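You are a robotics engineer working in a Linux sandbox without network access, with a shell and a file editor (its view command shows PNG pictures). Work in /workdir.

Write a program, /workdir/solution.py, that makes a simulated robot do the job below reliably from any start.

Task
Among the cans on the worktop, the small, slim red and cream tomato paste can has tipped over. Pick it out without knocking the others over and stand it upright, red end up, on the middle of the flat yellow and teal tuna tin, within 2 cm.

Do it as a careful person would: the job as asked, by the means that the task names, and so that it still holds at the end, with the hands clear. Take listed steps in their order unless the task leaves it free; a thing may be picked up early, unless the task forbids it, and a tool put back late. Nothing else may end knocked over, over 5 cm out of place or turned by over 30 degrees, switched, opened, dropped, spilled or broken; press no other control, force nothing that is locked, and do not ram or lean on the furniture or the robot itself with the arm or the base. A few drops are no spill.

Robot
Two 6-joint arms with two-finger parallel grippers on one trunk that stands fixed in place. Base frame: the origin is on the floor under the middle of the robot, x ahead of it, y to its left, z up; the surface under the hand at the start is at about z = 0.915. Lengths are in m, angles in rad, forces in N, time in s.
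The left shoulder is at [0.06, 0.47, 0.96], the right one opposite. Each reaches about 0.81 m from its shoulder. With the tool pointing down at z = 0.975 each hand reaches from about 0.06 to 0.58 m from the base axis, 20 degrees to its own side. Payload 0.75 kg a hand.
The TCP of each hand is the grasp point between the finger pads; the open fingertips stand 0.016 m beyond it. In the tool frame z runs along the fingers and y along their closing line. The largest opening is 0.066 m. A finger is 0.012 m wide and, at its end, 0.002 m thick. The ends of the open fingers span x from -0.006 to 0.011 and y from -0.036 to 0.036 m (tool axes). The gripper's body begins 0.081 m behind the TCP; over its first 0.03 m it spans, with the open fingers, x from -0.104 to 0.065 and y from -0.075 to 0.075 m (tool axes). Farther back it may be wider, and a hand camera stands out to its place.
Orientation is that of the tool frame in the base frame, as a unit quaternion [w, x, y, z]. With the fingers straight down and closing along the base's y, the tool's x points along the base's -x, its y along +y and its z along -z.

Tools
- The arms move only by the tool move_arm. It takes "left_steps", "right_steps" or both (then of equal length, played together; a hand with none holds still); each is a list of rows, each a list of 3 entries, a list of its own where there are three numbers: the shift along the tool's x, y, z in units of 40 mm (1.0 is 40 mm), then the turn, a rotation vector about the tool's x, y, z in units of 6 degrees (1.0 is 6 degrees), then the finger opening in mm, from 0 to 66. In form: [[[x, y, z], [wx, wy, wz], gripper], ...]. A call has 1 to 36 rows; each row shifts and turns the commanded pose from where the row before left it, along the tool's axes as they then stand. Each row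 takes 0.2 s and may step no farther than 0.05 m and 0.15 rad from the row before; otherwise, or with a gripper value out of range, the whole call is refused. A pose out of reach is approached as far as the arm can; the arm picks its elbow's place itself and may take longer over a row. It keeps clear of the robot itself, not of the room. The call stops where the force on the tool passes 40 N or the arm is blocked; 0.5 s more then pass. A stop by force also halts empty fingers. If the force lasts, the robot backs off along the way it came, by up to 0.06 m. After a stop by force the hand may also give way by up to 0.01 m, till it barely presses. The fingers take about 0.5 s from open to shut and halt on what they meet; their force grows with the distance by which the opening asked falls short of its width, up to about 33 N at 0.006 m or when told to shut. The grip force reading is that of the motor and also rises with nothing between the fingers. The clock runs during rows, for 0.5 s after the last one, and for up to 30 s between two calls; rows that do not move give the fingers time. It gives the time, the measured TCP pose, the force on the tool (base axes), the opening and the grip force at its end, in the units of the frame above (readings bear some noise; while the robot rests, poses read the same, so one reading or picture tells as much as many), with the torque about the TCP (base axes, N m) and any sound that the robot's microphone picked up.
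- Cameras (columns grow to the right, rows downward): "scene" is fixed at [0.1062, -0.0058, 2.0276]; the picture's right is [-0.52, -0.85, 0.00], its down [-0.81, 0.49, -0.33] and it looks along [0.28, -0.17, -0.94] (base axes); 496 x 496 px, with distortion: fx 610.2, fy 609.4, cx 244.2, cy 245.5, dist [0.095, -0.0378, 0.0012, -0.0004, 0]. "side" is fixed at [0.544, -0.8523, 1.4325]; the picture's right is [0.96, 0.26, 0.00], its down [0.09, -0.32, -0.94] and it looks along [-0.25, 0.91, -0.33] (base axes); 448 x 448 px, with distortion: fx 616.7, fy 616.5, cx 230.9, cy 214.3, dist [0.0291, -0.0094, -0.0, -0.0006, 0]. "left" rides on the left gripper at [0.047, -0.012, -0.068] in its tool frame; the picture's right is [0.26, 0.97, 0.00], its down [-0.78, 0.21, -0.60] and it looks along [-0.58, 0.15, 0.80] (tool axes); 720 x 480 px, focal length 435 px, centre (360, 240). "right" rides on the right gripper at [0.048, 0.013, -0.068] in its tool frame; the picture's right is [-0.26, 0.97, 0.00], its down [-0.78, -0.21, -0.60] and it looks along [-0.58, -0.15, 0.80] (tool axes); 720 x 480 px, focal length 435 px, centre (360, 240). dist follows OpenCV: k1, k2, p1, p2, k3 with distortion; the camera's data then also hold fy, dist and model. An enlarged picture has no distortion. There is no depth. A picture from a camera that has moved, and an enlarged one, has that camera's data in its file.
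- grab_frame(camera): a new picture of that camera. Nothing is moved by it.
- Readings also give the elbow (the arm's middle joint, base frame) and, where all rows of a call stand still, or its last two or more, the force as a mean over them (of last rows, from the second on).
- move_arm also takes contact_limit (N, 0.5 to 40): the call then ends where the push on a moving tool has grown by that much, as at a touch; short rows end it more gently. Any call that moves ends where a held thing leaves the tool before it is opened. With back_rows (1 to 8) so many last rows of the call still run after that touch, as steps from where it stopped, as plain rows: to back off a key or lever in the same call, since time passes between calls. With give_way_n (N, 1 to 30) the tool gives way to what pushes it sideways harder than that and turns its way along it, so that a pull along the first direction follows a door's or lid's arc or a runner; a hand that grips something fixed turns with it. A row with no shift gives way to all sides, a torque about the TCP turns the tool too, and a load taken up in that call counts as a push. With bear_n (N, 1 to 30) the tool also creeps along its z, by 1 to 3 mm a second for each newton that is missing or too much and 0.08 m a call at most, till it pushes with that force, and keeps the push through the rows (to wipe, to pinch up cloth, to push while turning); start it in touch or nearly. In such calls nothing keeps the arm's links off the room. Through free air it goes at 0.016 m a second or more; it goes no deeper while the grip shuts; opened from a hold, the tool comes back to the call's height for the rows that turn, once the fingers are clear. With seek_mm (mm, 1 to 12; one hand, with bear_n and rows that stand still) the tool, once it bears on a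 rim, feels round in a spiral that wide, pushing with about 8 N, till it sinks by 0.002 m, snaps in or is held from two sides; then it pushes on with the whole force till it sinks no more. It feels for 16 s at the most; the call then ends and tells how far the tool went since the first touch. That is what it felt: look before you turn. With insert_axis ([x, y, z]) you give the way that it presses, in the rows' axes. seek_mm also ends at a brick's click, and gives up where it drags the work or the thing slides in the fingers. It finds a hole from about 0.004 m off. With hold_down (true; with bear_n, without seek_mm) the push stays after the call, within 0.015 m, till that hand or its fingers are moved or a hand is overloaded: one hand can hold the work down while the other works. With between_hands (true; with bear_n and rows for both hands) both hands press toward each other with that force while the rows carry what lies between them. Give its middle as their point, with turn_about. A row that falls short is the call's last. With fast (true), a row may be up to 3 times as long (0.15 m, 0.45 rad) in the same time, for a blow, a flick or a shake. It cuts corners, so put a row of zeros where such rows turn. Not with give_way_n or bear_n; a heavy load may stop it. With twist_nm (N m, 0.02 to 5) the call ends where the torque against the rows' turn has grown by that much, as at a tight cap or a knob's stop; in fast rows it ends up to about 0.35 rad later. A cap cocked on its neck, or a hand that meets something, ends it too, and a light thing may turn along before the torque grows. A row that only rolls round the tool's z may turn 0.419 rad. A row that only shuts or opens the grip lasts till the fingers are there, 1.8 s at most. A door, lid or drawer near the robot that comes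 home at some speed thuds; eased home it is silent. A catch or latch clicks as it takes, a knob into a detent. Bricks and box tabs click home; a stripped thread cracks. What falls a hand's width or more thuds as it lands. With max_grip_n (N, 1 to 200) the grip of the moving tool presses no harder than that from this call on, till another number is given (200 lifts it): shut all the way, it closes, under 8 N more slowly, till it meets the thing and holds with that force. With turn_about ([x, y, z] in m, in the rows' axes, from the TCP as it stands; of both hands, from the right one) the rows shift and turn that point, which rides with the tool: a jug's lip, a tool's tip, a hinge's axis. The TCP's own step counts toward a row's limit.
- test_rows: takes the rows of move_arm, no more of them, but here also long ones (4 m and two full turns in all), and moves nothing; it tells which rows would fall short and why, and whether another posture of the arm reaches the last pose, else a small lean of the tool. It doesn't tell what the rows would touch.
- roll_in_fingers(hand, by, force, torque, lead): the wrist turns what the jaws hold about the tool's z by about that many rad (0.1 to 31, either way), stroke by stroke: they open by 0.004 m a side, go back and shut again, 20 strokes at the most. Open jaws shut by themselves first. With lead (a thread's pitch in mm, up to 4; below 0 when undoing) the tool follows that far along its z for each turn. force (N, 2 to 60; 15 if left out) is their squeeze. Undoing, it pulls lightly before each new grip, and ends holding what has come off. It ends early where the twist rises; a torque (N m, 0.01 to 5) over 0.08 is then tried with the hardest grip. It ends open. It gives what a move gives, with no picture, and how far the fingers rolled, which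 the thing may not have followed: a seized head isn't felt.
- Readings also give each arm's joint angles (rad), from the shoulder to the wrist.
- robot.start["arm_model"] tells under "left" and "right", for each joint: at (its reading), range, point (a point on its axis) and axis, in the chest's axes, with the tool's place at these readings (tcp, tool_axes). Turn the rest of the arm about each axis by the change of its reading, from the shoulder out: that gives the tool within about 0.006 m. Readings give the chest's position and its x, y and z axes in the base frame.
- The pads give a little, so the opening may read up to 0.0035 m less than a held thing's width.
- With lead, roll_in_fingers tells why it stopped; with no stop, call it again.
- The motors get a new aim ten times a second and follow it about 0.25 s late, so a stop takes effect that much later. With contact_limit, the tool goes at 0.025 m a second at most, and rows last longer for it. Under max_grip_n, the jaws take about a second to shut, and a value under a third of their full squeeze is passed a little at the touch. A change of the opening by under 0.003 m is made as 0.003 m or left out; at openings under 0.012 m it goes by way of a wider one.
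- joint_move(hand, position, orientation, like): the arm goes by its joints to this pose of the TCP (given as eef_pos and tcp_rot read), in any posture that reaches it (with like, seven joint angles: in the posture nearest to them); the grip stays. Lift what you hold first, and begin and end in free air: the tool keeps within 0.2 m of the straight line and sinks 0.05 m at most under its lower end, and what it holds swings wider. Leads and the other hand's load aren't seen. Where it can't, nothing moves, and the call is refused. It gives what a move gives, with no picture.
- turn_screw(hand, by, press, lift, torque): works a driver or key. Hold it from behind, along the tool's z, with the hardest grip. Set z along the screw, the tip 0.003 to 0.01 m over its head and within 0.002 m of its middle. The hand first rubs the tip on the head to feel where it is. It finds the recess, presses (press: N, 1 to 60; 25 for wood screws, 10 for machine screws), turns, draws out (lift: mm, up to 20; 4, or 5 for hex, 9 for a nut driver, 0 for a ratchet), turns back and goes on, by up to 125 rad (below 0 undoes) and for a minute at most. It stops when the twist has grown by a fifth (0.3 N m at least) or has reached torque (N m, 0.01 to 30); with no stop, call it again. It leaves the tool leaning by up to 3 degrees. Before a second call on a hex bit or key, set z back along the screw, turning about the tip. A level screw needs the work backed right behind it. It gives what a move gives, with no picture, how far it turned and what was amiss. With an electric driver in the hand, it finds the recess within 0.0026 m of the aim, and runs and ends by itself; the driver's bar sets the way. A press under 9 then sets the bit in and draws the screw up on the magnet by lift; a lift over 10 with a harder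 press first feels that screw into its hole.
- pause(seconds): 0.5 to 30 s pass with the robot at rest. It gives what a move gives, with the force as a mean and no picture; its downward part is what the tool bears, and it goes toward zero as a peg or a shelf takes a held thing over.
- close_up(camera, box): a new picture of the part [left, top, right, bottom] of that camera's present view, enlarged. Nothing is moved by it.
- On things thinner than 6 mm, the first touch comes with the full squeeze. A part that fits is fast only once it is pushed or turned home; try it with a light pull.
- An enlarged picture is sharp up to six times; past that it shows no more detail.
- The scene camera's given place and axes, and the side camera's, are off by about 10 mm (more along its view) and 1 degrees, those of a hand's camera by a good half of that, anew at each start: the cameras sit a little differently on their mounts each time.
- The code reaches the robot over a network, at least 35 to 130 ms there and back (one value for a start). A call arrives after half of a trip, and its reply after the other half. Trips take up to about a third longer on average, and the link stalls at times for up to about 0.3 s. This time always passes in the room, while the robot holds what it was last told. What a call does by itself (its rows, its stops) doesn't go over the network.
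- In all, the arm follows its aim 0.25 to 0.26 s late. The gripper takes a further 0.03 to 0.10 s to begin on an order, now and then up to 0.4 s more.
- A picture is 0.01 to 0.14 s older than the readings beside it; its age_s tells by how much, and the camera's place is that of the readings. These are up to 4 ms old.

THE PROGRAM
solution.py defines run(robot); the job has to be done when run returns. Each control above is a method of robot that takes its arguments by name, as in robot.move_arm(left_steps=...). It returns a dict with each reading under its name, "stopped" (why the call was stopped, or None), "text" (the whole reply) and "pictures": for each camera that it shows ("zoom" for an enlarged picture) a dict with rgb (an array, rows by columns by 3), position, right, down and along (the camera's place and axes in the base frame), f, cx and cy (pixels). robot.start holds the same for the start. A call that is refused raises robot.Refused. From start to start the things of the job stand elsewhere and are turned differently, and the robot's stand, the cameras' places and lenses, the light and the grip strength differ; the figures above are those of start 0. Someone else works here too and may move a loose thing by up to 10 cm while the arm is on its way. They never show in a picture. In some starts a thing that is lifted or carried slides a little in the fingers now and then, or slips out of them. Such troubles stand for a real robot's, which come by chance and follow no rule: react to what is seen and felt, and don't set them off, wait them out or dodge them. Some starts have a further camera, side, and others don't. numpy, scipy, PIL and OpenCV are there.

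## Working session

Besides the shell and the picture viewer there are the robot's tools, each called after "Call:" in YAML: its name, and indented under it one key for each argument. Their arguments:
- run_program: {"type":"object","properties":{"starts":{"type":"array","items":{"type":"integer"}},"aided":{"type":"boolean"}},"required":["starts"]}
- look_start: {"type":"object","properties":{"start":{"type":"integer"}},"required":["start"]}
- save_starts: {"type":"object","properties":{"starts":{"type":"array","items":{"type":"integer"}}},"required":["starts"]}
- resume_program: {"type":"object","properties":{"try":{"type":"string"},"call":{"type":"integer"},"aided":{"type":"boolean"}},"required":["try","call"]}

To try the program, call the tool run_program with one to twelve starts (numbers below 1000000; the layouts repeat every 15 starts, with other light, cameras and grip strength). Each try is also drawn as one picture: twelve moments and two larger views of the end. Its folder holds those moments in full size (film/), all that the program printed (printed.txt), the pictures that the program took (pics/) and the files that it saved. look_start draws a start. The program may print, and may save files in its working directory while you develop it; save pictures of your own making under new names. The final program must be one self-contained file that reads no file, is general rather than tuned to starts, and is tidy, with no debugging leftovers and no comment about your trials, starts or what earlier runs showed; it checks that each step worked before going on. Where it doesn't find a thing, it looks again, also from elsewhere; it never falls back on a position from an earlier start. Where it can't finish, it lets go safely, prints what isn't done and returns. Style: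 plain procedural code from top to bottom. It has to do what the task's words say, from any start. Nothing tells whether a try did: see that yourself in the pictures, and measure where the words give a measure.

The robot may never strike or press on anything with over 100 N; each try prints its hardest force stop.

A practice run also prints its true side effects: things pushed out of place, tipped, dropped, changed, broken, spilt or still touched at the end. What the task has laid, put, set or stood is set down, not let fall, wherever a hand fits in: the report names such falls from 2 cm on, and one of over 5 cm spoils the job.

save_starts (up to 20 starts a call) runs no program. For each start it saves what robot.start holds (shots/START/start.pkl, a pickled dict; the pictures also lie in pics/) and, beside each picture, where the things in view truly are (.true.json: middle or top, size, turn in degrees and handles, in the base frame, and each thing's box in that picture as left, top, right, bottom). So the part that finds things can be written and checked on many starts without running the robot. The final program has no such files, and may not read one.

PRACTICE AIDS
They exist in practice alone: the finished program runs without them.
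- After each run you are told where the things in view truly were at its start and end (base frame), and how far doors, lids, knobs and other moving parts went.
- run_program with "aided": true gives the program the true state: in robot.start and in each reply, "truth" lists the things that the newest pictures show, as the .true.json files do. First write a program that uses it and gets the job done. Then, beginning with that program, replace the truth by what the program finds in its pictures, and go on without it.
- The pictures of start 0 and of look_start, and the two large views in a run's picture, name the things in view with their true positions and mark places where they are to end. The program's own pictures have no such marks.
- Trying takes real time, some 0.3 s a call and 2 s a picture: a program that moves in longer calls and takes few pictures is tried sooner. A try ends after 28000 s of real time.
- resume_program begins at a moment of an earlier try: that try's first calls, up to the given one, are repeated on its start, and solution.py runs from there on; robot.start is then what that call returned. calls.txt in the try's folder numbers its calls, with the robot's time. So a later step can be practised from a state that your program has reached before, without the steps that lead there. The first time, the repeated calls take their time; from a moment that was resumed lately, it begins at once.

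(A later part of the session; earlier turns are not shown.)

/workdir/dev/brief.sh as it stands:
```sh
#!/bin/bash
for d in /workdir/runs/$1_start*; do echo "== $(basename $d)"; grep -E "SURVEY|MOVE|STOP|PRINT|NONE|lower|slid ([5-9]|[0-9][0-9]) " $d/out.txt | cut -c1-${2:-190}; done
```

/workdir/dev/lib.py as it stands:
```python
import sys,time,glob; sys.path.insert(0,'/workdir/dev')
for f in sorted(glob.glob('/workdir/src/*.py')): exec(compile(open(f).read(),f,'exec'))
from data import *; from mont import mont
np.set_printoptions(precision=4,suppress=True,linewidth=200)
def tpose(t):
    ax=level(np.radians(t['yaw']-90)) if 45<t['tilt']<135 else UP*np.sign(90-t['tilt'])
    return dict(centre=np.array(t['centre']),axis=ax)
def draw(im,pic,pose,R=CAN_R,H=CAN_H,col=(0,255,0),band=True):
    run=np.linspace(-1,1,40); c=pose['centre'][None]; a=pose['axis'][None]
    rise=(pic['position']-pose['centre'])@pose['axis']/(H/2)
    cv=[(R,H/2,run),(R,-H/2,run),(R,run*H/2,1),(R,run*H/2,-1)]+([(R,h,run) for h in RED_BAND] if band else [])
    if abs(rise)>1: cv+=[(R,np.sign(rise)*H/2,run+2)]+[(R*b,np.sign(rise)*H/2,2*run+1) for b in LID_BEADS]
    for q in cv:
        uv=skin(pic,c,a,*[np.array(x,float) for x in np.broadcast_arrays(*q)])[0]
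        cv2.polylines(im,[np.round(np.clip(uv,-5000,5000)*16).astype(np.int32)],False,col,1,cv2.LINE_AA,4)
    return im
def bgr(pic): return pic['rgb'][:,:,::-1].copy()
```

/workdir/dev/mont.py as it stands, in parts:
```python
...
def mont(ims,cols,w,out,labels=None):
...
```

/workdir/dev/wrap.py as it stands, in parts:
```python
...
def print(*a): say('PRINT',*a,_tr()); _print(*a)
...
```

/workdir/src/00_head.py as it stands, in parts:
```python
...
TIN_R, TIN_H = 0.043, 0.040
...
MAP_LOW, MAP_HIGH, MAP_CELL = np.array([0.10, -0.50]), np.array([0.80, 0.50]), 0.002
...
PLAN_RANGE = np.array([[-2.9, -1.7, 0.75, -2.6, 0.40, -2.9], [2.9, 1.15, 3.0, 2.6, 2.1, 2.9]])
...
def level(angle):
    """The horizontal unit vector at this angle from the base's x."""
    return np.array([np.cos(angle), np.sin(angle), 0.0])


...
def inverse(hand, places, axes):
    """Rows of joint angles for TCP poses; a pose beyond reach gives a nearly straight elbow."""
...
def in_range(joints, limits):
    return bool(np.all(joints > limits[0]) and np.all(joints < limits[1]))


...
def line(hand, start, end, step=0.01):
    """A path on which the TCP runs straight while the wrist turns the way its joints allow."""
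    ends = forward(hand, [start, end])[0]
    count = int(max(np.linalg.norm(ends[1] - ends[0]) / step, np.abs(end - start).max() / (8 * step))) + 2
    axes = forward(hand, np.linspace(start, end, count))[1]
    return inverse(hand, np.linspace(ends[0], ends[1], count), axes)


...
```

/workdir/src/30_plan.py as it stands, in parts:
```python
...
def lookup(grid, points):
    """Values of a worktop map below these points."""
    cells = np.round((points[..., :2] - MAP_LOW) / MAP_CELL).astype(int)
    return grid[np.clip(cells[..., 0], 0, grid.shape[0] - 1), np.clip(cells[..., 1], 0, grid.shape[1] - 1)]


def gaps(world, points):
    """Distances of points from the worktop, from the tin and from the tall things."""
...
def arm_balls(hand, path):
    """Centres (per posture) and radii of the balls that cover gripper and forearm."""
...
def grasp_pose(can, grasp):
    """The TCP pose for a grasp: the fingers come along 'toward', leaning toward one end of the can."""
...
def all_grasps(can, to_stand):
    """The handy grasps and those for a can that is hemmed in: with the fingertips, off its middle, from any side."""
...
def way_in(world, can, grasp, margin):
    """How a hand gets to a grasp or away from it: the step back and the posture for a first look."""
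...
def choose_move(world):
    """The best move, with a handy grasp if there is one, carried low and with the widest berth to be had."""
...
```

```bash
cd /workdir && dev/brief.sh 023 185 | grep -v -E "pivot [0-4] |^ *[0-9.]* lower|STOP"
```

```text
== 023_start13
   0.0 SURVEY [0.4357 0.0915 0.942 ] [-1.   -0.01  0.  ] tin [ 0.3542 -0.1825  0.955 ] off inf TRUE [0.43, 0.106, 0.942] tilt 90 tin [0.345, -0.169, 0.935]
   0.0 MOVE left al 0.018 dp 0.003 end 1 lean 32 from v0 to -22 goal [ 0.4    -0.05    0.9575] lift [-0.0212 -0.0003  0.0645] 0.1s
  27.5 PRINT Starting over: the left arm was stopped: stopped in row 6 (left hand): the held thing left the tool; the commanded pose is now the measured one. TRUE [0.398, 0.105, 0.942] 
  37.1 SURVEY [0.4042 0.0904 0.942 ] [-1.  0.  0.] tin [ 0.3541 -0.1825  0.955 ] off inf TRUE [0.398, 0.105, 0.942] tilt 90 tin [0.345, -0.169, 0.935]
  37.1 MOVE left al 0.018 dp 0.003 end 1 lean 32 from v0 to -22 goal [ 0.4    -0.05    0.9575] lift [-0.053   0.0002  0.0645] 0.1s
  63.5 PRINT Starting over: the left arm was stopped: stopped in row 7 (left hand): the held thing left the tool; the commanded pose is now the measured one. TRUE [0.359, 0.103, 0.942] 
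  73.0 SURVEY [0.3652 0.0889 0.942 ] [-1.    0.01  0.  ] tin [ 0.3541 -0.1825  0.955 ] off inf TRUE [0.359, 0.103, 0.942] tilt 90 tin [0.345, -0.169, 0.935]
  73.0 MOVE left al 0.018 dp 0.003 end 1 lean 32 from v0 to -23 goal [ 0.375  -0.025   0.9575] lift [-0.0212  0.0002  0.0645] 0.1s
 105.6 PRINT loosened at 2 open 51.5 pivot 0
 108.4 PRINT loosened at 2 open 51.8 pivot 0
 112.0 PRINT Starting over: the can is not in the fingers. TRUE [0.486, 0.026, 0.942] tilt 90 tin [0.345, -0.169, 0.935]
 119.7 SURVEY [0.4923 0.0137 0.942 ] [ 0.02 -1.    0.  ] tin [ 0.3543 -0.1824  0.955 ] off inf TRUE [0.486, 0.026, 0.942] tilt 90 tin [0.345, -0.169, 0.935]
 119.7 PRINT Starting over: there is no safe way to move the can. TRUE [0.486, 0.026, 0.942] tilt 90 tin [0.345, -0.169, 0.935]
 119.7 SURVEY [0.4924 0.0137 0.942 ] [ 0.02 -1.    0.  ] tin [ 0.3543 -0.1825  0.955 ] off inf TRUE [0.486, 0.026, 0.942] tilt 90 tin [0.345, -0.169, 0.935]
 119.7 PRINT Starting over: there is no safe way to move the can. TRUE [0.486, 0.026, 0.942] tilt 90 tin [0.345, -0.169, 0.935]
 119.7 SURVEY [0.4924 0.0137 0.942 ] [ 0.02 -1.    0.  ] tin [ 0.354  -0.1824  0.955 ] off inf TRUE [0.486, 0.026, 0.942] tilt 90 tin [0.345, -0.169, 0.935]
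 119.7 MOVE right al -0.018 dp -0.005 end 1 lean 20 from v25 to 0 goal [ 0.4   -0.05   0.942] lift [-0.039  -0.035   0.0285] 0.5s
 148.3 held slid 8 [-26.  -1.   1.] 29 w 0.0532
 171.5 held slid 5 [-31.  -1.   6.] 26 w 0.0529
 185.0 SURVEY [ 0.411 -0.046  0.942] [-1.    0.04  0.  ] tin [ 0.3544 -0.182   0.955 ] off inf TRUE [0.403, -0.033, 0.942] tilt 90 tin [0.345, -0.169, 0.935]
 185.0 MOVE right al 0.008 dp 0.003 end 1 lean 32 from v0 to 20 goal [ 0.375  -0.025   0.9575] lift [-0.0212  0.0009  0.0545] 0.1s
 243.7 SURVEY [ 0.379  -0.0234  0.9575] [0. 0. 1.] tin [ 0.3542 -0.1826  0.955 ] off inf TRUE [0.371, -0.01, 0.957] tilt 0 tin [0.345, -0.169, 0.935]
 243.7 MOVE right al 0.008 dp 0.003 end 1.0 lean 45 from 19 to 19 goal [ 0.3542 -0.1826  0.9975] lift [-0.0267 -0.0094  0.068 ] 0.1s
 266.0 held slid 36 [32. -0. 31.] 46 w 0.0526
 284.0 PRINT Starting over: the can has slid in the fingers. TRUE [0.373, -0.005, 0.957] tilt 0 tin [0.345, -0.169, 0.935]
 288.6 SURVEY [ 0.3798 -0.0176  0.9575] [0. 0. 1.] tin [ 0.3548 -0.1816  0.955 ] off inf TRUE [0.373, -0.005, 0.957] tilt 0 tin [0.345, -0.169, 0.935]
 288.6 MOVE right al 0.008 dp 0.003 end 1.0 lean 45 from 20 to 20 goal [ 0.3548 -0.1816  0.9975] lift [-0.0266 -0.0096  0.068 ] 0.1s
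 321.6 #100 near NONE
 321.6 held slid 37 [-17.  -1. -25.] 84 w 0.0526
 327.7 PRINT Starting over: the right arm was stopped: stopped in row 1 (right hand): the held thing left the tool; the commanded pose is now the measured one. TRUE [0.354, -0.007, 0.95
 335.1 SURVEY [ 0.361  -0.0202  0.9575] [0. 0. 1.] tin [ 0.3547 -0.1834  0.955 ] off inf TRUE [0.354, -0.007, 0.957] tilt 0 tin [0.345, -0.169, 0.935]
 335.1 MOVE right al 0.008 dp 0.003 end 1.0 lean 45 from 21 to 21 goal [ 0.3547 -0.1834  0.9975] lift [-0.0264 -0.0102  0.068 ] 0.1s
 393.6 SURVEY [ 0.3555 -0.1777  0.9975] [0. 0. 1.] tin [ 0.3539 -0.1823  0.955 ] off 0.004883501751213754 TRUE [0.347, -0.166, 0.997] tilt 0 tin [0.345, -0.169, 0.935]
 393.6 PRINT Done: the can stands on the tin, red end up, 5 mm off its middle. TRUE [0.347, -0.166, 0.997] tilt 0 tin [0.345, -0.169, 0.935]
== 023_start2
   0.0 SURVEY [0.443  0.0784 0.942 ] [-1.   -0.02  0.  ] tin [ 0.3287 -0.1716  0.955 ] off inf TRUE [0.43, 0.056, 0.942] tilt 90 tin [0.317, -0.191, 0.935]
   0.0 MOVE left al 0.018 dp 0.003 end 1 lean 32 from v0 to -22 goal [ 0.4    -0.05    0.9575] lift [-0.0212 -0.0004  0.0645] 0.1s
  25.3 PRINT Starting over: the left arm was stopped: stopped in row 6 (left hand): the held thing left the tool; the commanded pose is now the measured one. TRUE [0.403, 0.081, 0.942] 
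  34.6 SURVEY [0.4161 0.1042 0.942 ] [-1.   -0.02  0.  ] tin [ 0.3287 -0.1716  0.955 ] off inf TRUE [0.403, 0.081, 0.942] tilt 90 tin [0.317, -0.191, 0.935]
  34.6 MOVE left al 0.018 dp 0.003 end 1 lean 38 from v10 to -23 goal [ 0.375  -0.025   0.9575] lift [-0.0245 -0.0061  0.0645] 0.1s
  60.5 PRINT Starting over: the left arm was stopped: stopped in row 5 (left hand): the held thing left the tool; the commanded pose is now the measured one. TRUE [0.336, 0.123, 0.942] 
  69.8 SURVEY [0.3469 0.1534 0.942 ] [-1.   -0.07  0.  ] tin [ 0.3287 -0.1716  0.955 ] off inf TRUE [0.335, 0.131, 0.942] tilt 90 tin [0.317, -0.191, 0.935]
  69.8 MOVE left al 0.018 dp 0.003 end 1 lean 32 from v0 to -23 goal [ 0.375  -0.025   0.9575] lift [ 0.0146 -0.0535  0.0645] 0.2s
  99.9 PRINT Starting over: the can is not in the fingers. TRUE [0.471, -0.01, 0.942] tilt 90 tin [0.317, -0.191, 0.935]
 107.4 SURVEY [0.484  0.0133 0.942 ] [ 0.09 -1.   -0.  ] tin [ 0.3287 -0.1716  0.955 ] off inf TRUE [0.471, -0.01, 0.942] tilt 90 tin [0.317, -0.191, 0.935]
 107.4 MOVE right al -0.018 dp -0.005 end 1 lean 20 from v25 to 0 goal [ 0.4   -0.05   0.942] lift [-0.0193 -0.023   0.0285] 0.3s
 129.4 held slid 6 [-27.  -1.  -0.] 24 w 0.0535
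 167.9 SURVEY [ 0.4024 -0.053   0.942 ] [-1.   -0.02 -0.  ] tin [ 0.3288 -0.1715  0.955 ] off inf TRUE [0.389, -0.074, 0.942] tilt 90 tin [0.317, -0.191, 0.935]
 167.9 MOVE right al 0.008 dp 0.003 end 1 lean 32 from v0 to 20 goal [ 0.375  -0.025   0.9575] lift [-0.0212 -0.0003  0.0545] 0.1s
 180.0 #51 near NONE
 180.0 #52 near NONE
 180.0 PRINT Starting over: the can is not where it was. TRUE [0.309, -0.076, 0.942] tilt 90 tin [0.317, -0.191, 0.935]
 188.2 SURVEY [ 0.3211 -0.0557  0.942 ] [-0.96 -0.27 -0.  ] tin [ 0.328  -0.1709  0.955 ] off inf TRUE [0.309, -0.076, 0.942] tilt 90 tin [0.317, -0.191, 0.935]
 188.2 MOVE right al 0.008 dp 0.003 end 1 lean 32 from v10 to 22 goal [ 0.35   -0.025   0.9575] lift [-0.022  -0.0001  0.0545] 0.1s
 243.5 SURVEY [ 0.3666 -0.0314  0.9575] [0. 0. 1.] tin [ 0.3288 -0.1715  0.955 ] off inf TRUE [0.355, -0.052, 0.957] tilt 0 tin [0.317, -0.191, 0.935]
 243.5 MOVE right al 0.008 dp 0.003 end 1.0 lean 45 from 20 to 20 goal [ 0.3288 -0.1715  0.9975] lift [-0.0266 -0.0097  0.068 ] 0.1s
 290.9 SURVEY [ 0.3247 -0.166   0.9975] [0. 0. 1.] tin [ 0.3276 -0.1721  0.955 ] off 0.0067524293973475254 TRUE [0.314, -0.185, 0.997] tilt 0 tin [0.317, -0.191, 0.935]
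 290.9 PRINT Done: the can stands on the tin, red end up, 7 mm off its middle. TRUE [0.314, -0.185, 0.997] tilt 0 tin [0.317, -0.191, 0.935]
== 023_start8
   0.0 SURVEY [0.4353 0.0469 0.942 ] [-1.   -0.01 -0.  ] tin [ 0.3463 -0.0971  0.955 ] off inf TRUE [0.43, 0.056, 0.942] tilt 90 tin [0.342, -0.087, 0.935]
   0.0 MOVE left al 0.018 dp 0.003 end 1 lean 32 from v0 to -18 goal [0.375  0.05   0.9575] lift [-0.0212 -0.0002  0.0645] 0.1s
  32.9 PRINT loosened at 2 open 51.5 pivot 2
  35.7 PRINT loosened at 2 open 51.8 pivot 2
  39.0 PRINT Starting over: the can is not in the fingers. TRUE [0.449, 0.015, 0.942] tilt 90 tin [0.342, -0.087, 0.935]
  46.6 SURVEY [0.4542 0.0086 0.942 ] [-0.12 -0.99 -0.  ] tin [ 0.3464 -0.097   0.955 ] off inf TRUE [0.449, 0.015, 0.942] tilt 90 tin [0.342, -0.087, 0.935]
  46.6 PRINT Starting over: there is no safe way to move the can. TRUE [0.449, 0.015, 0.942] tilt 90 tin [0.342, -0.087, 0.935]
  46.6 SURVEY [0.4543 0.0086 0.942 ] [-0.11 -0.99 -0.  ] tin [ 0.3464 -0.0971  0.955 ] off inf TRUE [0.449, 0.015, 0.942] tilt 90 tin [0.342, -0.087, 0.935]
  46.6 PRINT Starting over: there is no safe way to move the can. TRUE [0.449, 0.015, 0.942] tilt 90 tin [0.342, -0.087, 0.935]
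  46.6 SURVEY [0.4541 0.0068 0.942 ] [-0.15 -0.99  0.  ] tin [ 0.3465 -0.0971  0.955 ] off inf TRUE [0.449, 0.015, 0.942] tilt 90 tin [0.342, -0.087, 0.935]
  46.6 MOVE right al 0.022 dp -0.005 end 1 lean 20 from v25 to 21 goal [0.4    0.025  0.9575] lift [-0.0177 -0.0112  0.061 ] 0.5s
 106.7 SURVEY [0.402  0.0345 0.9575] [0. 0. 1.] tin [ 0.3464 -0.0971  0.955 ] off inf TRUE [0.397, 0.043, 0.957] tilt 0 tin [0.342, -0.087, 0.935]
 106.7 MOVE right al 0.008 dp 0.003 end 1.0 lean 45 from 21 to 21 goal [ 0.3464 -0.0971  0.9975] lift [-0.0264 -0.0101  0.068 ] 0.0s
 160.8 SURVEY [ 0.3476 -0.0932  0.9975] [0. 0. 1.] tin [ 0.3459 -0.0972  0.955 ] off 0.004346981040458919 TRUE [0.343, -0.084, 0.997] tilt 0 tin [0.342, -0.087, 0.935]
 160.8 PRINT Done: the can stands on the tin, red end up, 4 mm off its middle. TRUE [0.343, -0.084, 0.997] tilt 0 tin [0.342, -0.087, 0.935]
```

```bash
cd /workdir && cat > /tmp/a.py <<'EOF'
exec(open('/workdir/dev/lib.py').read())
import pickle,collections
ims=[]
for d,k in (('023_start13',3),('023_start8',1)):
    L=pickle.load(open(f'runs/{d}/log.pkl','rb'))
    idx=[i for i,e in enumerate(L) if 'world' in e][k]; w=L[idx]['world']
    w={k:(v.astype(float) if k.startswith('to_') else v) for k,v in w.items()}; w['failed']=[]
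    can=w['can']; print(d,can)
    im=w['rgb'][:,:,::-1].copy(); ims.append(im)
    m=np.zeros(w['to_tall'].shape+(3,),np.uint8); m[w['to_tall']<0]=(0,0,255); m[(w['to_things']<0)&(w['to_tall']>=0)]=(0,100,100)
    P=lambda p:(int((p[1]-MAP_LOW[1])/MAP_CELL),int((p[0]-MAP_LOW[0])/MAP_CELL))
    cv2.circle(m,P(w['tin']),int(TIN_R/MAP_CELL),(255,255,0),1); cv2.line(m,P(can['centre']-can['axis']*0.016),P(can['centre']+can['axis']*0.016),(0,255,0),27)
    ims.append(cv2.copyMakeBorder(m[::-1,::-1].copy(),0,150,0,0,cv2.BORDER_CONSTANT))
    why=collections.Counter(); good=[]
    for g in all_grasps(can,True):
        place,axes=grasp_pose(can,g); q=inverse(g['hand'],place,axes)
        if not in_range(q,PLAN_RANGE): why['range'+str(np.flatnonzero((q[0]<PLAN_RANGE[0])|(q[0]>PLAN_RANGE[1])))]+=1; continue
        c,r=arm_balls(g['hand'],q); room=(gaps(w,c)-r[:,None])[0]
        tag=(g['hand'],g['end'],int(round(np.degrees(g['lean']))),g['along'],g['deep'],int(round(np.degrees(np.arccos(-g['toward'][2])))))
        good.append((room[:,2].min(),tag,room.min(0).round(3),room.argmin(0),bool(way_in(w,can,g,-0.003))))
    print(why)
    for x in sorted(good,key=lambda x:-x[0])[:16]: print(x[1:])
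mont(ims,4,490,'pics/m.png',['']*4)
EOF
python3 /tmp/a.py
```

```text
023_start13 {'centre': array([0.4923, 0.0137, 0.942 ]), 'axis': array([ 0.02  , -0.9998,  0.    ]), 'on_tin': np.False_}
Counter({'range[2]': 173, 'range[2 4]': 52, 'range[1 2 4]': 30})
(('right', 1, 20, -0.018, -0.005, 25), array([0.002, 0.081, 0.002]), array([12, 22,  6]), False)
(('right', -1, -20, 0.022, -0.005, 25), array([0.002, 0.117, 0.002]), array([ 0,  5, 17]), False)
(('right', -1, -20, 0.008, -0.005, 25), array([ 0.002,  0.104, -0.   ]), array([ 0,  5, 14]), False)
(('right', 1, 20, 0.008, -0.005, 25), array([ 0.002,  0.069, -0.004]), array([12, 22,  2]), False)
(('left', -1, 0, 0.022, -0.005, 25), array([ 0.001,  0.143, -0.004]), array([ 0,  9, 16]), False)
(('left', -1, 20, -0.018, -0.005, 25), array([ 0.002,  0.137, -0.005]), array([ 0,  9, 12]), False)
(('right', -1, -20, -0.018, -0.005, 25), array([ 0.002,  0.082, -0.006]), array([ 0,  5, 14]), False)
(('left', 1, -20, 0.022, -0.005, 25), array([ 0.002,  0.133, -0.008]), array([12, 22,  9]), False)
(('left', -1, 20, -0.018, -0.005, 15), array([ 0.007,  0.144, -0.01 ]), array([ 0,  3, 14]), False)
(('right', 1, 20, 0.022, -0.005, 25), array([ 0.002,  0.065, -0.011]), array([12, 22, 10]), False)
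(('left', 1, -20, 0.008, -0.005, 25), array([ 0.002,  0.141, -0.012]), array([12, 22,  9]), False)
(('left', -1, 20, 0.008, -0.005, 25), array([ 0.002,  0.158, -0.013]), array([ 0,  9, 20]), False)
(('right', -1, -20, -0.018, -0.005, 15), array([ 0.007,  0.093, -0.014]), array([ 0,  5, 14]), False)
(('right', 1, 40, -0.018, -0.005, 25), array([ 0.003,  0.069, -0.015]), array([12, 23, 10]), False)
(('left', 1, -20, -0.018, -0.005, 25), array([ 0.002,  0.157, -0.022]), array([12, 22,  3]), False)
(('right', 1, 20, 0.022, -0.005, 15), array([ 0.007,  0.079, -0.026]), array([12, 22, 10]), False)
023_start8 {'centre': array([0.4542, 0.0086, 0.942 ]), 'axis': array([-0.1154, -0.9933, -0.    ]), 'on_tin': np.False_}
Counter({'range[2]': 142, 'range[2 4]': 53, 'range[1 2 4]': 30, 'range[4]': 5})
(('left', 1, 0, 0.008, -0.005, 25), array([0.001, 0.043, 0.   ]), array([12, 16,  2]), False)
(('left', 1, -20, 0.008, -0.005, 25), array([ 0.002,  0.063, -0.001]), array([12, 16,  2]), False)
(('left', -1, 0, 0.008, -0.005, 25), array([ 0.001,  0.057, -0.003]), array([ 0,  3, 13]), False)
(('right', -1, -20, 0.008, -0.005, 25), array([ 0.002,  0.035, -0.003]), array([ 0,  5, 12]), False)
(('right', 1, 0, 0.022, -0.005, 25), array([ 0.001,  0.032, -0.003]), array([12, 16,  0]), False)
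(('left', -1, 20, -0.018, -0.005, 25), array([ 0.002,  0.054, -0.003]), array([ 0,  3, 12]), False)
(('right', 1, 20, 0.008, -0.005, 25), array([ 0.002,  0.024, -0.004]), array([12, 16,  2]), False)
(('right', -1, -20, -0.018, -0.005, 25), array([ 0.002,  0.016, -0.004]), array([ 0,  3, 14]), False)
(('left', 1, -20, 0.022, -0.005, 25), array([ 0.002,  0.051, -0.004]), array([12, 16,  0]), False)
(('left', -1, 20, 0.008, -0.005, 25), array([ 0.002,  0.078, -0.005]), array([ 0,  3, 18]), False)
(('right', 1, 20, 0.022, -0.005, 25), array([ 0.002,  0.013, -0.005]), array([12, 16,  1]), False)
(('left', -1, 0, 0.022, -0.005, 25), array([ 0.001,  0.066, -0.005]), array([ 0,  9, 12]), False)
(('right', -1, -20, 0.022, -0.005, 25), array([ 0.002,  0.042, -0.005]), array([ 0,  9, 12]), False)
(('left', 1, 0, -0.018, -0.005, 25), array([ 0.001,  0.066, -0.005]), array([12, 16,  0]), False)
(('right', 1, 20, -0.018, -0.005, 25), array([ 0.002,  0.039, -0.005]), array([12, 22,  0]), False)
(('left', 1, -20, -0.018, -0.005, 25), array([ 0.002,  0.087, -0.006]), array([12, 16,  5]), False)
```

View /workdir/pics/m.png

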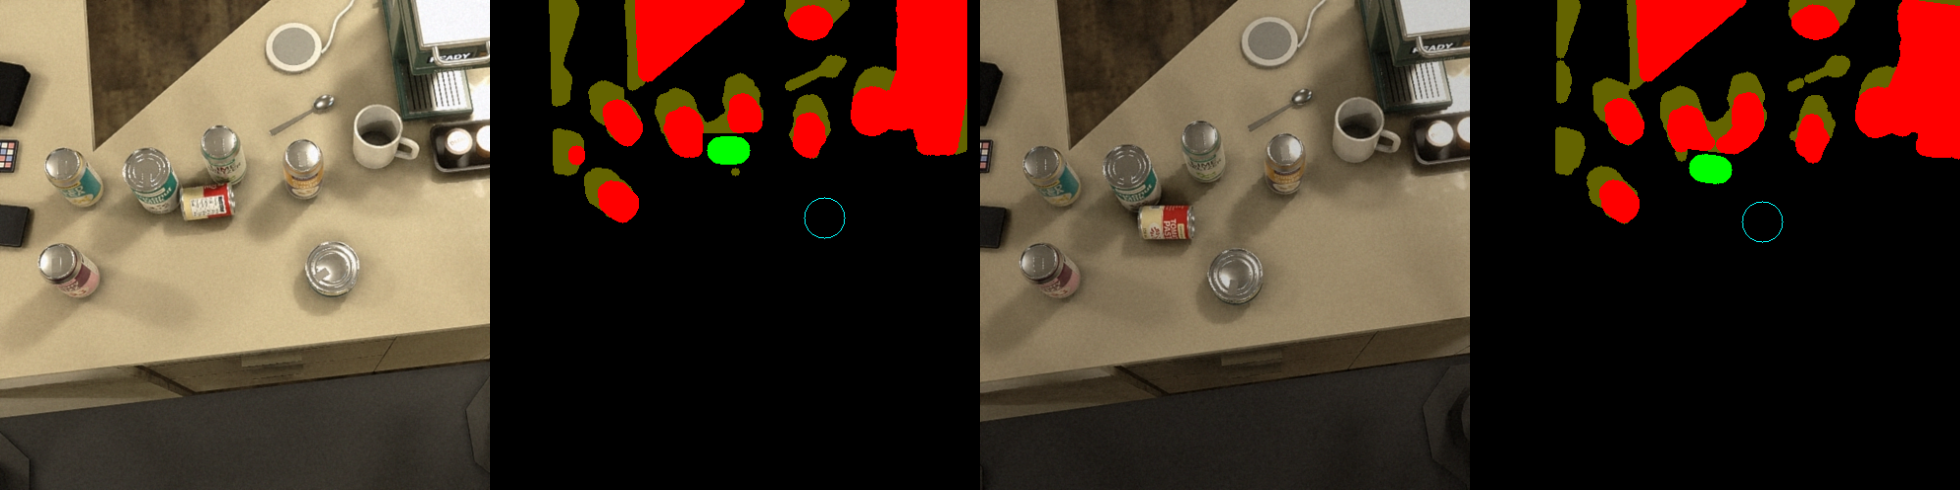

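```bash
cd /workdir && cat > dev/t_row.py <<'EOF'
exec(open('/workdir/dev/lib.py').read())
import pickle,collections,os
if not os.path.exists('/tmp/row.pkl'):
    W={};C=[];rng=np.random.default_rng(0)
    for f in sorted(glob.glob('runs/015_*/log.pkl')+glob.glob('runs/02[1-3]_*/log.pkl')):
        w=[e['world'] for e in pickle.load(open(f,'rb')) if 'world' in e][0]
        w={k:(v.astype(float) if k.startswith('to_') else v) for k,v in w.items() if k!='rgb'}; n=f[5:-8]; W[n]=w; k=0
        while k<3:
            ax=level(np.radians(rng.choice([90,270])+rng.uniform(-35,35))); c=w['can']['centre']+[-0.03,rng.uniform(-0.12,0.05),0]; d=level(np.arctan2(ax[1],ax[0])-np.sign(ax[1])*np.pi/2)
            def room(c):
                p=c+np.outer(np.linspace(-1,1,9),ax)*0.04+np.array([-1,0,1])[:,None,None]*d*0.025
                return min(lookup(w['to_tall'],p).min(),np.linalg.norm((p-w['tin'])[...,:2],axis=-1).min()-TIN_R)
            if room(c)<0.005: continue
            for _ in range(40):
                if room(c)>0.002: c=c+d*0.002
            C.append((n,dict(centre=c,axis=ax,on_tin=False))); k+=1
    pickle.dump((W,C),open('/tmp/row.pkl','wb'))
W,C=pickle.load(open('/tmp/row.pkl','rb')); res=collections.Counter()
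_bm=best_move; tier=[0]
def best_move(w,cares):
    tier[0]=cares[0][1]; return _bm(w,cares)
for i,(n,can) in list(enumerate(C))[int(sys.argv[1])::2]:
    t=time.process_time()
    try: m=choose_move(dict(W[n],can=can,failed=[])); r=tier[0]
    except Retry: r='NONE'
    t=time.process_time()-t; res[r]+=1
    if r=='NONE' or t>10: print(i,n,r,'%.1fs'%t,can['centre'].round(3),int(np.degrees(np.arctan2(*can['axis'][1::-1]))),flush=True)
print(res)
EOF
cat > dev/two.sh <<'EOF'
#!/bin/bash
cd /workdir; timeout 550 python3 $1 0 ${@:2} > /tmp/p0.txt 2>&1 & sleep ${W:-0}; timeout 550 python3 $1 1 ${@:2} > /tmp/p1.txt 2>&1; wait; cat /tmp/p0.txt /tmp/p1.txt
EOF
chmod +x dev/two.sh; rm -f /tmp/row.pkl; W=25 dev/two.sh dev/t_row.py
```

```text
2 015_start10 NONE 0.4s [0.5   0.055 0.942] -82
10 015_start13 NONE 0.4s [0.471 0.184 0.942] -55
14 015_start14 NONE 0.5s [0.471 0.107 0.942] 89
20 015_start6 NONE 0.6s [0.441 0.121 0.942] 71
22 015_start7 NONE 0.4s [0.455 0.068 0.942] -93
26 015_start8 NONE 0.6s [0.454 0.03  0.942] -60
30 021_start20 NONE 0.8s [0.443 0.167 0.942] 104
32 021_start20 NONE 0.6s [0.469 0.197 0.942] -64
36 021_start38 NONE 0.4s [0.449 0.    0.942] 119
42 021_start6 NONE 0.4s [0.463 0.033 0.942] -66
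48 022_start4 NONE 0.3s [0.536 0.06  0.942] -85
56 023_start13 NONE 0.4s [0.474 0.034 0.942] -58
60 023_start8 NONE 0.4s [0.457 0.059 0.942] 73
Counter({'NONE': 13, 0.012: 6, 0.025: 4, 0.002: 4, -0.003: 3, 0.007: 2})
3 015_start11 NONE 0.4s [0.466 0.04  0.942] -86
9 015_start13 NONE 0.4s [0.461 0.086 0.942] 100
11 015_start13 NONE 0.4s [0.458 0.094 0.942] 102
13 015_start14 NONE 0.4s [0.471 0.061 0.942] -74
15 015_start4 NONE 0.4s [0.529 0.101 0.942] 120
25 015_start8 NONE 0.4s [0.458 0.067 0.942] -111
31 021_start20 NONE 0.5s [0.464 0.042 0.942] -57
33 021_start33 NONE 0.4s [0.461 0.075 0.942] -114
37 021_start38 NONE 0.4s [0.44  0.071 0.942] 85
43 021_start6 NONE 0.5s [0.449 0.148 0.942] -94
45 022_start1 NONE 0.4s [0.464 0.078 0.942] 117
47 022_start1 NONE 0.4s [0.45  0.146 0.942] -86
51 022_start9 NONE 0.4s [0.495 0.015 0.942] 96
53 022_start9 NONE 0.4s [0.497 0.    0.942] -95
55 023_start13 NONE 0.4s [0.471 0.03  0.942] 100
Counter({'NONE': 15, 0.012: 6, 0.002: 6, 0.025: 2, 0.007: 2})
```

```bash
cd /workdir && ls && wc -l src/*.py && cat src/00_head.py src/10_move.py
```

```text
build.sh
dev
pics
runs
shots
solution.py
src
src_bak1
src_bak2
src_bak3
start0
  151 src/00_head.py
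   71 src/10_move.py
  242 src/20_see.py
  244 src/25_survey.py
  258 src/30_plan.py
  207 src/40_job.py
 1173 total
"""Stand the tipped-over tomato paste can, red end up, on the middle of the tuna tin.

The program repeats one cycle: survey the worktop, plan one pick-and-place that brings the can
nearer to its goal, and carry it out under the eye of the hand camera. As a rule the can is
first stood up on a free spot of the worktop and then lifted onto the tin.
"""
import itertools
from functools import partial

import cv2
import numpy as np
from scipy import ndimage
from scipy.spatial.transform import Rotation

# ---------------------------------------------------------------- things (m)

TABLE = 0.915
CAN_R, CAN_H = 0.027, 0.085
TIN_R, TIN_H = 0.043, 0.040
RED_BAND = (-0.002, 0.039)      # along the can's axis, from its middle
LABEL_LINE = -0.05              # where a label's two colours meet, as a share of half the height
LID_BEADS = (0.73, 0.50)        # rings pressed into the lids, as shares of the radius
TALL = 0.125                    # height taken for everything else on the worktop
UP = np.array([0.0, 0.0, 1.0])
WORK_CENTRE = np.array([0.42, 0.0, TABLE])
MAP_LOW, MAP_HIGH, MAP_CELL = np.array([0.10, -0.50]), np.array([0.80, 0.50]), 0.002

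# ---------------------------------------------------------------- robot

HANDS = ("left", "right")
SHOULDER = {"left": np.array([0.06, 0.47, 0.96]), "right": np.array([0.06, -0.47, 0.96])}
MIRROR = {"left": -1.0, "right": 1.0}
UPPER_ARM, UPPER_ARM_BEND = np.hypot(0.06, 0.3), np.arctan2(0.06, 0.3)
FOREARM, WRIST_TO_TCP = 0.3, 0.2
TOOL_AT_ZERO = np.array([[0.0, 0, 1], [0, 1, 0], [-1, 0, 0]])
# Joint ranges, short of a straight elbow or wrist; plans keep to narrower ones that leave room for corrections.
FULL_RANGE = np.array([[-3.05, -1.81, 0.37, -2.9, 0.24, -3.05], [3.05, 1.22, 3.1, 2.9, 2.2, 3.05]])
PLAN_RANGE = np.array([[-2.9, -1.7, 0.75, -2.6, 0.40, -2.9], [2.9, 1.15, 3.0, 2.6, 2.1, 2.9]])
# A joint trails its command by about this much (rad) in the direction in which it moves.
JOINT_LAG = np.array([0.003, 0.015, 0.007, 0.004, 0.003, 0.003])
OPEN, SHUT = 66, 0
HOVER = 0.025                   # from this height the can is lowered by feel
MOST_TILT = 0.17                # how far the can may turn in the fingers before a plan no longer holds (rad)
LEAST_MARGIN = 0.007            # room kept from other things, unless the can is hemmed in
ATTEMPTS = 16                   # pick-and-places at most
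# Balls (x, y, z, radius in the tool frame) that cover the open gripper.
GRIPPER_BALLS = np.array(
    [[x, side * y, z, r] for side in (1, -1) for x, y, z, r in (
        (0.0, 0.034, 0.010, 0.007), (0.0, 0.037, -0.012, 0.013), (0.0, 0.040, -0.035, 0.020),
        (0.016, 0.044, -0.062, 0.018), (-0.016, 0.044, -0.062, 0.018),
        (0.016, 0.058, -0.098, 0.022), (-0.016, 0.058, -0.098, 0.022),
        (0.016, 0.020, -0.100, 0.024), (-0.016, 0.020, -0.100, 0.024),
        (0.048, 0.012, -0.080, 0.018), (-0.098, 0.008, -0.120, 0.022), (-0.072, 0.008, -0.142, 0.024))]
    + [[0.0, 0.0, -0.145, 0.040], [0.0, 0.0, -0.200, 0.040]])
FOREARM_RADIUS = 0.035
# The outline of an open finger as the hand camera sees it (tool frame): outer edge, tip, inner edge.
FINGER_EDGES = np.array([[(0.0159, 0.0500, -0.0200), (0.0083, 0.0351, 0.0161)],
                         [(0.0083, 0.0329, 0.0161), (-0.0014, 0.0329, 0.0161)],
                         [(-0.0014, 0.0329, 0.0161), (-0.0139, 0.0362, -0.0200)]])
MOUNT_PLAY = np.array([0.005] * 3 + [0.007] * 3)    # how far a hand camera may sit off its place (m, rad)


class Retry(Exception):
    """A step did not work out; the job goes on from a new survey."""


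# ---------------------------------------------------------------- geometry and kinematics

def unit(v):
    return v / np.linalg.norm(v, axis=-1, keepdims=True)


def level(angle):
    """The horizontal unit vector at this angle from the base's x."""
    return np.array([np.cos(angle), np.sin(angle), 0.0])


def turn(axis, angles):
    """Rotation matrices about coordinate axis 0, 1 or 2."""
    return Rotation.from_rotvec(np.outer(angles, np.eye(3)[axis])).as_matrix()


def standing(can):
    return abs(can["axis"][2]) > 0.8


def mirrored(can):
    """The pose that has the red band in the same place, but the cream end on its other side."""
    return dict(can, centre=can["centre"] + sum(RED_BAND) * can["axis"], axis=-can["axis"])


def half_height(axis):
    """How high the can's middle is above its lowest point."""
    return CAN_H / 2 * abs(axis[2]) + CAN_R * np.hypot(*axis[:2])


def ring(centre, axis, radius, count):
    """Points of a circle, and their outward directions."""
    u = unit(np.cross(axis, np.eye(3)[np.argmin(np.abs(axis))]))
    angles = np.arange(count) * 2 * np.pi / count
    out = np.outer(np.cos(angles), u) + np.outer(np.sin(angles), np.cross(axis, u))
    return centre + radius * out, out


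def forward(hand, joints):
    """TCP places, tool axes and elbow places for rows of six joint angles."""
    q, sign = np.atleast_2d(joints), MIRROR[hand]
    base = turn(2, sign * q[:, 0])
    elbow = SHOULDER[hand] + (base @ turn(1, q[:, 1] + UPPER_ARM_BEND))[:, :, 2] * UPPER_ARM
    fore = base @ turn(1, q[:, 1] + q[:, 2] - np.pi / 2)
    axes = fore @ turn(0, sign * q[:, 3]) @ turn(1, q[:, 4]) @ turn(0, sign * q[:, 5]) @ TOOL_AT_ZERO
    return elbow + fore[:, :, 0] * FOREARM + axes[:, :, 2] * WRIST_TO_TCP, axes, elbow


def inverse(hand, places, axes):
    """Rows of joint angles for TCP poses; a pose beyond reach gives a nearly straight elbow."""
    places, axes, sign = np.atleast_2d(places), np.reshape(axes, (-1, 3, 3)), MIRROR[hand]
    wrist = places - axes[:, :, 2] * WRIST_TO_TCP - SHOULDER[hand]
    span = np.clip(np.linalg.norm(wrist, axis=1), 0.05, UPPER_ARM + FOREARM - 0.002)
    yaw = np.arctan2(wrist[:, 1], wrist[:, 0])
    lean = (np.arctan2(np.hypot(wrist[:, 0], wrist[:, 1]), wrist[:, 2])
            - np.arccos((UPPER_ARM ** 2 + span ** 2 - FOREARM ** 2) / (2 * UPPER_ARM * span)))
    bend = np.pi - np.arccos((UPPER_ARM ** 2 + FOREARM ** 2 - span ** 2) / (2 * UPPER_ARM * FOREARM))
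    m = (turn(2, yaw) @ turn(1, lean + bend - np.pi / 2)).transpose(0, 2, 1) @ axes @ TOOL_AT_ZERO.T
    return np.stack([sign * yaw, lean - UPPER_ARM_BEND, bend + UPPER_ARM_BEND,
                     sign * np.arctan2(m[:, 1, 0], -m[:, 2, 0]), np.arccos(np.clip(m[:, 0, 0], -1, 1)),
                     sign * np.arctan2(m[:, 0, 1], m[:, 0, 2])], axis=1)


def in_range(joints, limits):
    return bool(np.all(joints > limits[0]) and np.all(joints < limits[1]))


def swing(start, end, step=0.04):
    """A path on which all joints turn evenly."""
    return np.linspace(start, end, int(np.abs(end - start).max() / step) + 2)


def line(hand, start, end, step=0.01):
    """A path on which the TCP runs straight while the wrist turns the way its joints allow."""
    ends = forward(hand, [start, end])[0]
    count = int(max(np.linalg.norm(ends[1] - ends[0]) / step, np.abs(end - start).max() / (8 * step))) + 2
    axes = forward(hand, np.linspace(start, end, count))[1]
    return inverse(hand, np.linspace(ends[0], ends[1], count), axes)


def line_through(hand, postures, step=0.01):
    parts = [line(hand, a, b, step)[1:] for a, b in zip(postures, postures[1:])]
    return np.vstack([postures[0]] + parts)


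# ---------------------------------------------------------------- moving

def take_readings(state, reply):
    for hand in HANDS:
        arm = state[hand]
        w, x, y, z = reply[hand + "_tcp_rot"]
        arm["place"] = np.array(reply[hand + "_eef_pos"])
        arm["axes"] = Rotation.from_quat([x, y, z, w]).as_matrix()
        arm["joints"] = inverse(hand, arm["place"], arm["axes"])[0]
        arm["width"] = reply[hand + "_grip_width"]


def send_rows(robot, state, hand, rows):
    for first in range(0, len(rows), 36):
        reply = robot.move_arm(**{hand + "_steps": rows[first:first + 36]})
        take_readings(state, reply)
        if reply["stopped"]:
            state[hand]["sense"] = np.zeros(6)
            raise Retry(f"the {hand} arm was stopped: {reply['stopped']}")


def follow(robot, state, hand, path, step=0.015):
    """Run along a joint path that begins at the present posture, leading each joint by its lag."""
    arm = state[hand]
    aims, turned_at = [path[0] + JOINT_LAG * arm["sense"]], path[0].copy()
    for joints in path[1:]:
        moving = np.abs(joints - turned_at) > 0.002
        arm["sense"] = np.where(moving, np.sign(joints - turned_at), arm["sense"])
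        turned_at = np.where(moving, joints, turned_at)
        aims.append(joints + JOINT_LAG * arm["sense"])
    places, axes, _ = forward(hand, aims)
    turns = Rotation.from_matrix(axes[:-1].transpose(0, 2, 1) @ axes[1:]).magnitude()
    effort = np.maximum(np.linalg.norm(np.diff(places, axis=0), axis=1) / step, turns / min(0.12, 7 * step))
    done = np.concatenate([[0.0], np.cumsum(effort + 1e-6)])
    marks = np.linspace(0.0, done[-1], int(done[-1]) + 2)
    places, axes, _ = forward(hand, np.stack([np.interp(marks, done, a) for a in np.transpose(aims)], axis=1))
    shifts = np.einsum("nij,ni->nj", axes[:-1], np.diff(places, axis=0)) / 0.04
    turns = Rotation.from_matrix(axes[:-1].transpose(0, 2, 1) @ axes[1:]).as_rotvec(degrees=True) / 6
    rows = [[shift.tolist(), spin.tolist(), arm["grip"]] for shift, spin in zip(shifts, turns)]
    send_rows(robot, state, hand, rows)


def posture(hand, place, *choices):
    """Joint angles for a TCP place, with the first choice of tool axes that the arm can take there."""
    for axes in choices:
        joints = inverse(hand, place, axes)[0]
        if in_range(joints, FULL_RANGE):
            return joints
    raise Retry(f"a pose is out of the {hand} arm's reach")


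def go_to(robot, state, hand, goal, within=0.002):
    """Move straight to a posture, and correct till the readings agree with it."""
    arm, place = state[hand], forward(hand, goal)[0][0]
    for _ in range(3):
        follow(robot, state, hand, line(hand, arm["joints"], goal, 0.004), 0.012)
        if np.linalg.norm(arm["place"] - place) < within:
            return
    if np.linalg.norm(arm["place"] - place) > within + 0.005:
        raise Retry(f"the {hand} arm does not get to its aim")


def set_grip(robot, state, hand, opening):
    state[hand]["grip"] = opening
    send_rows(robot, state, hand, [[[0, 0, 0], [0, 0, 0], opening]] * 3)


def holding(arm):
    return arm["grip"] == SHUT and abs(arm["width"] - 2 * CAN_R) < 0.009
```

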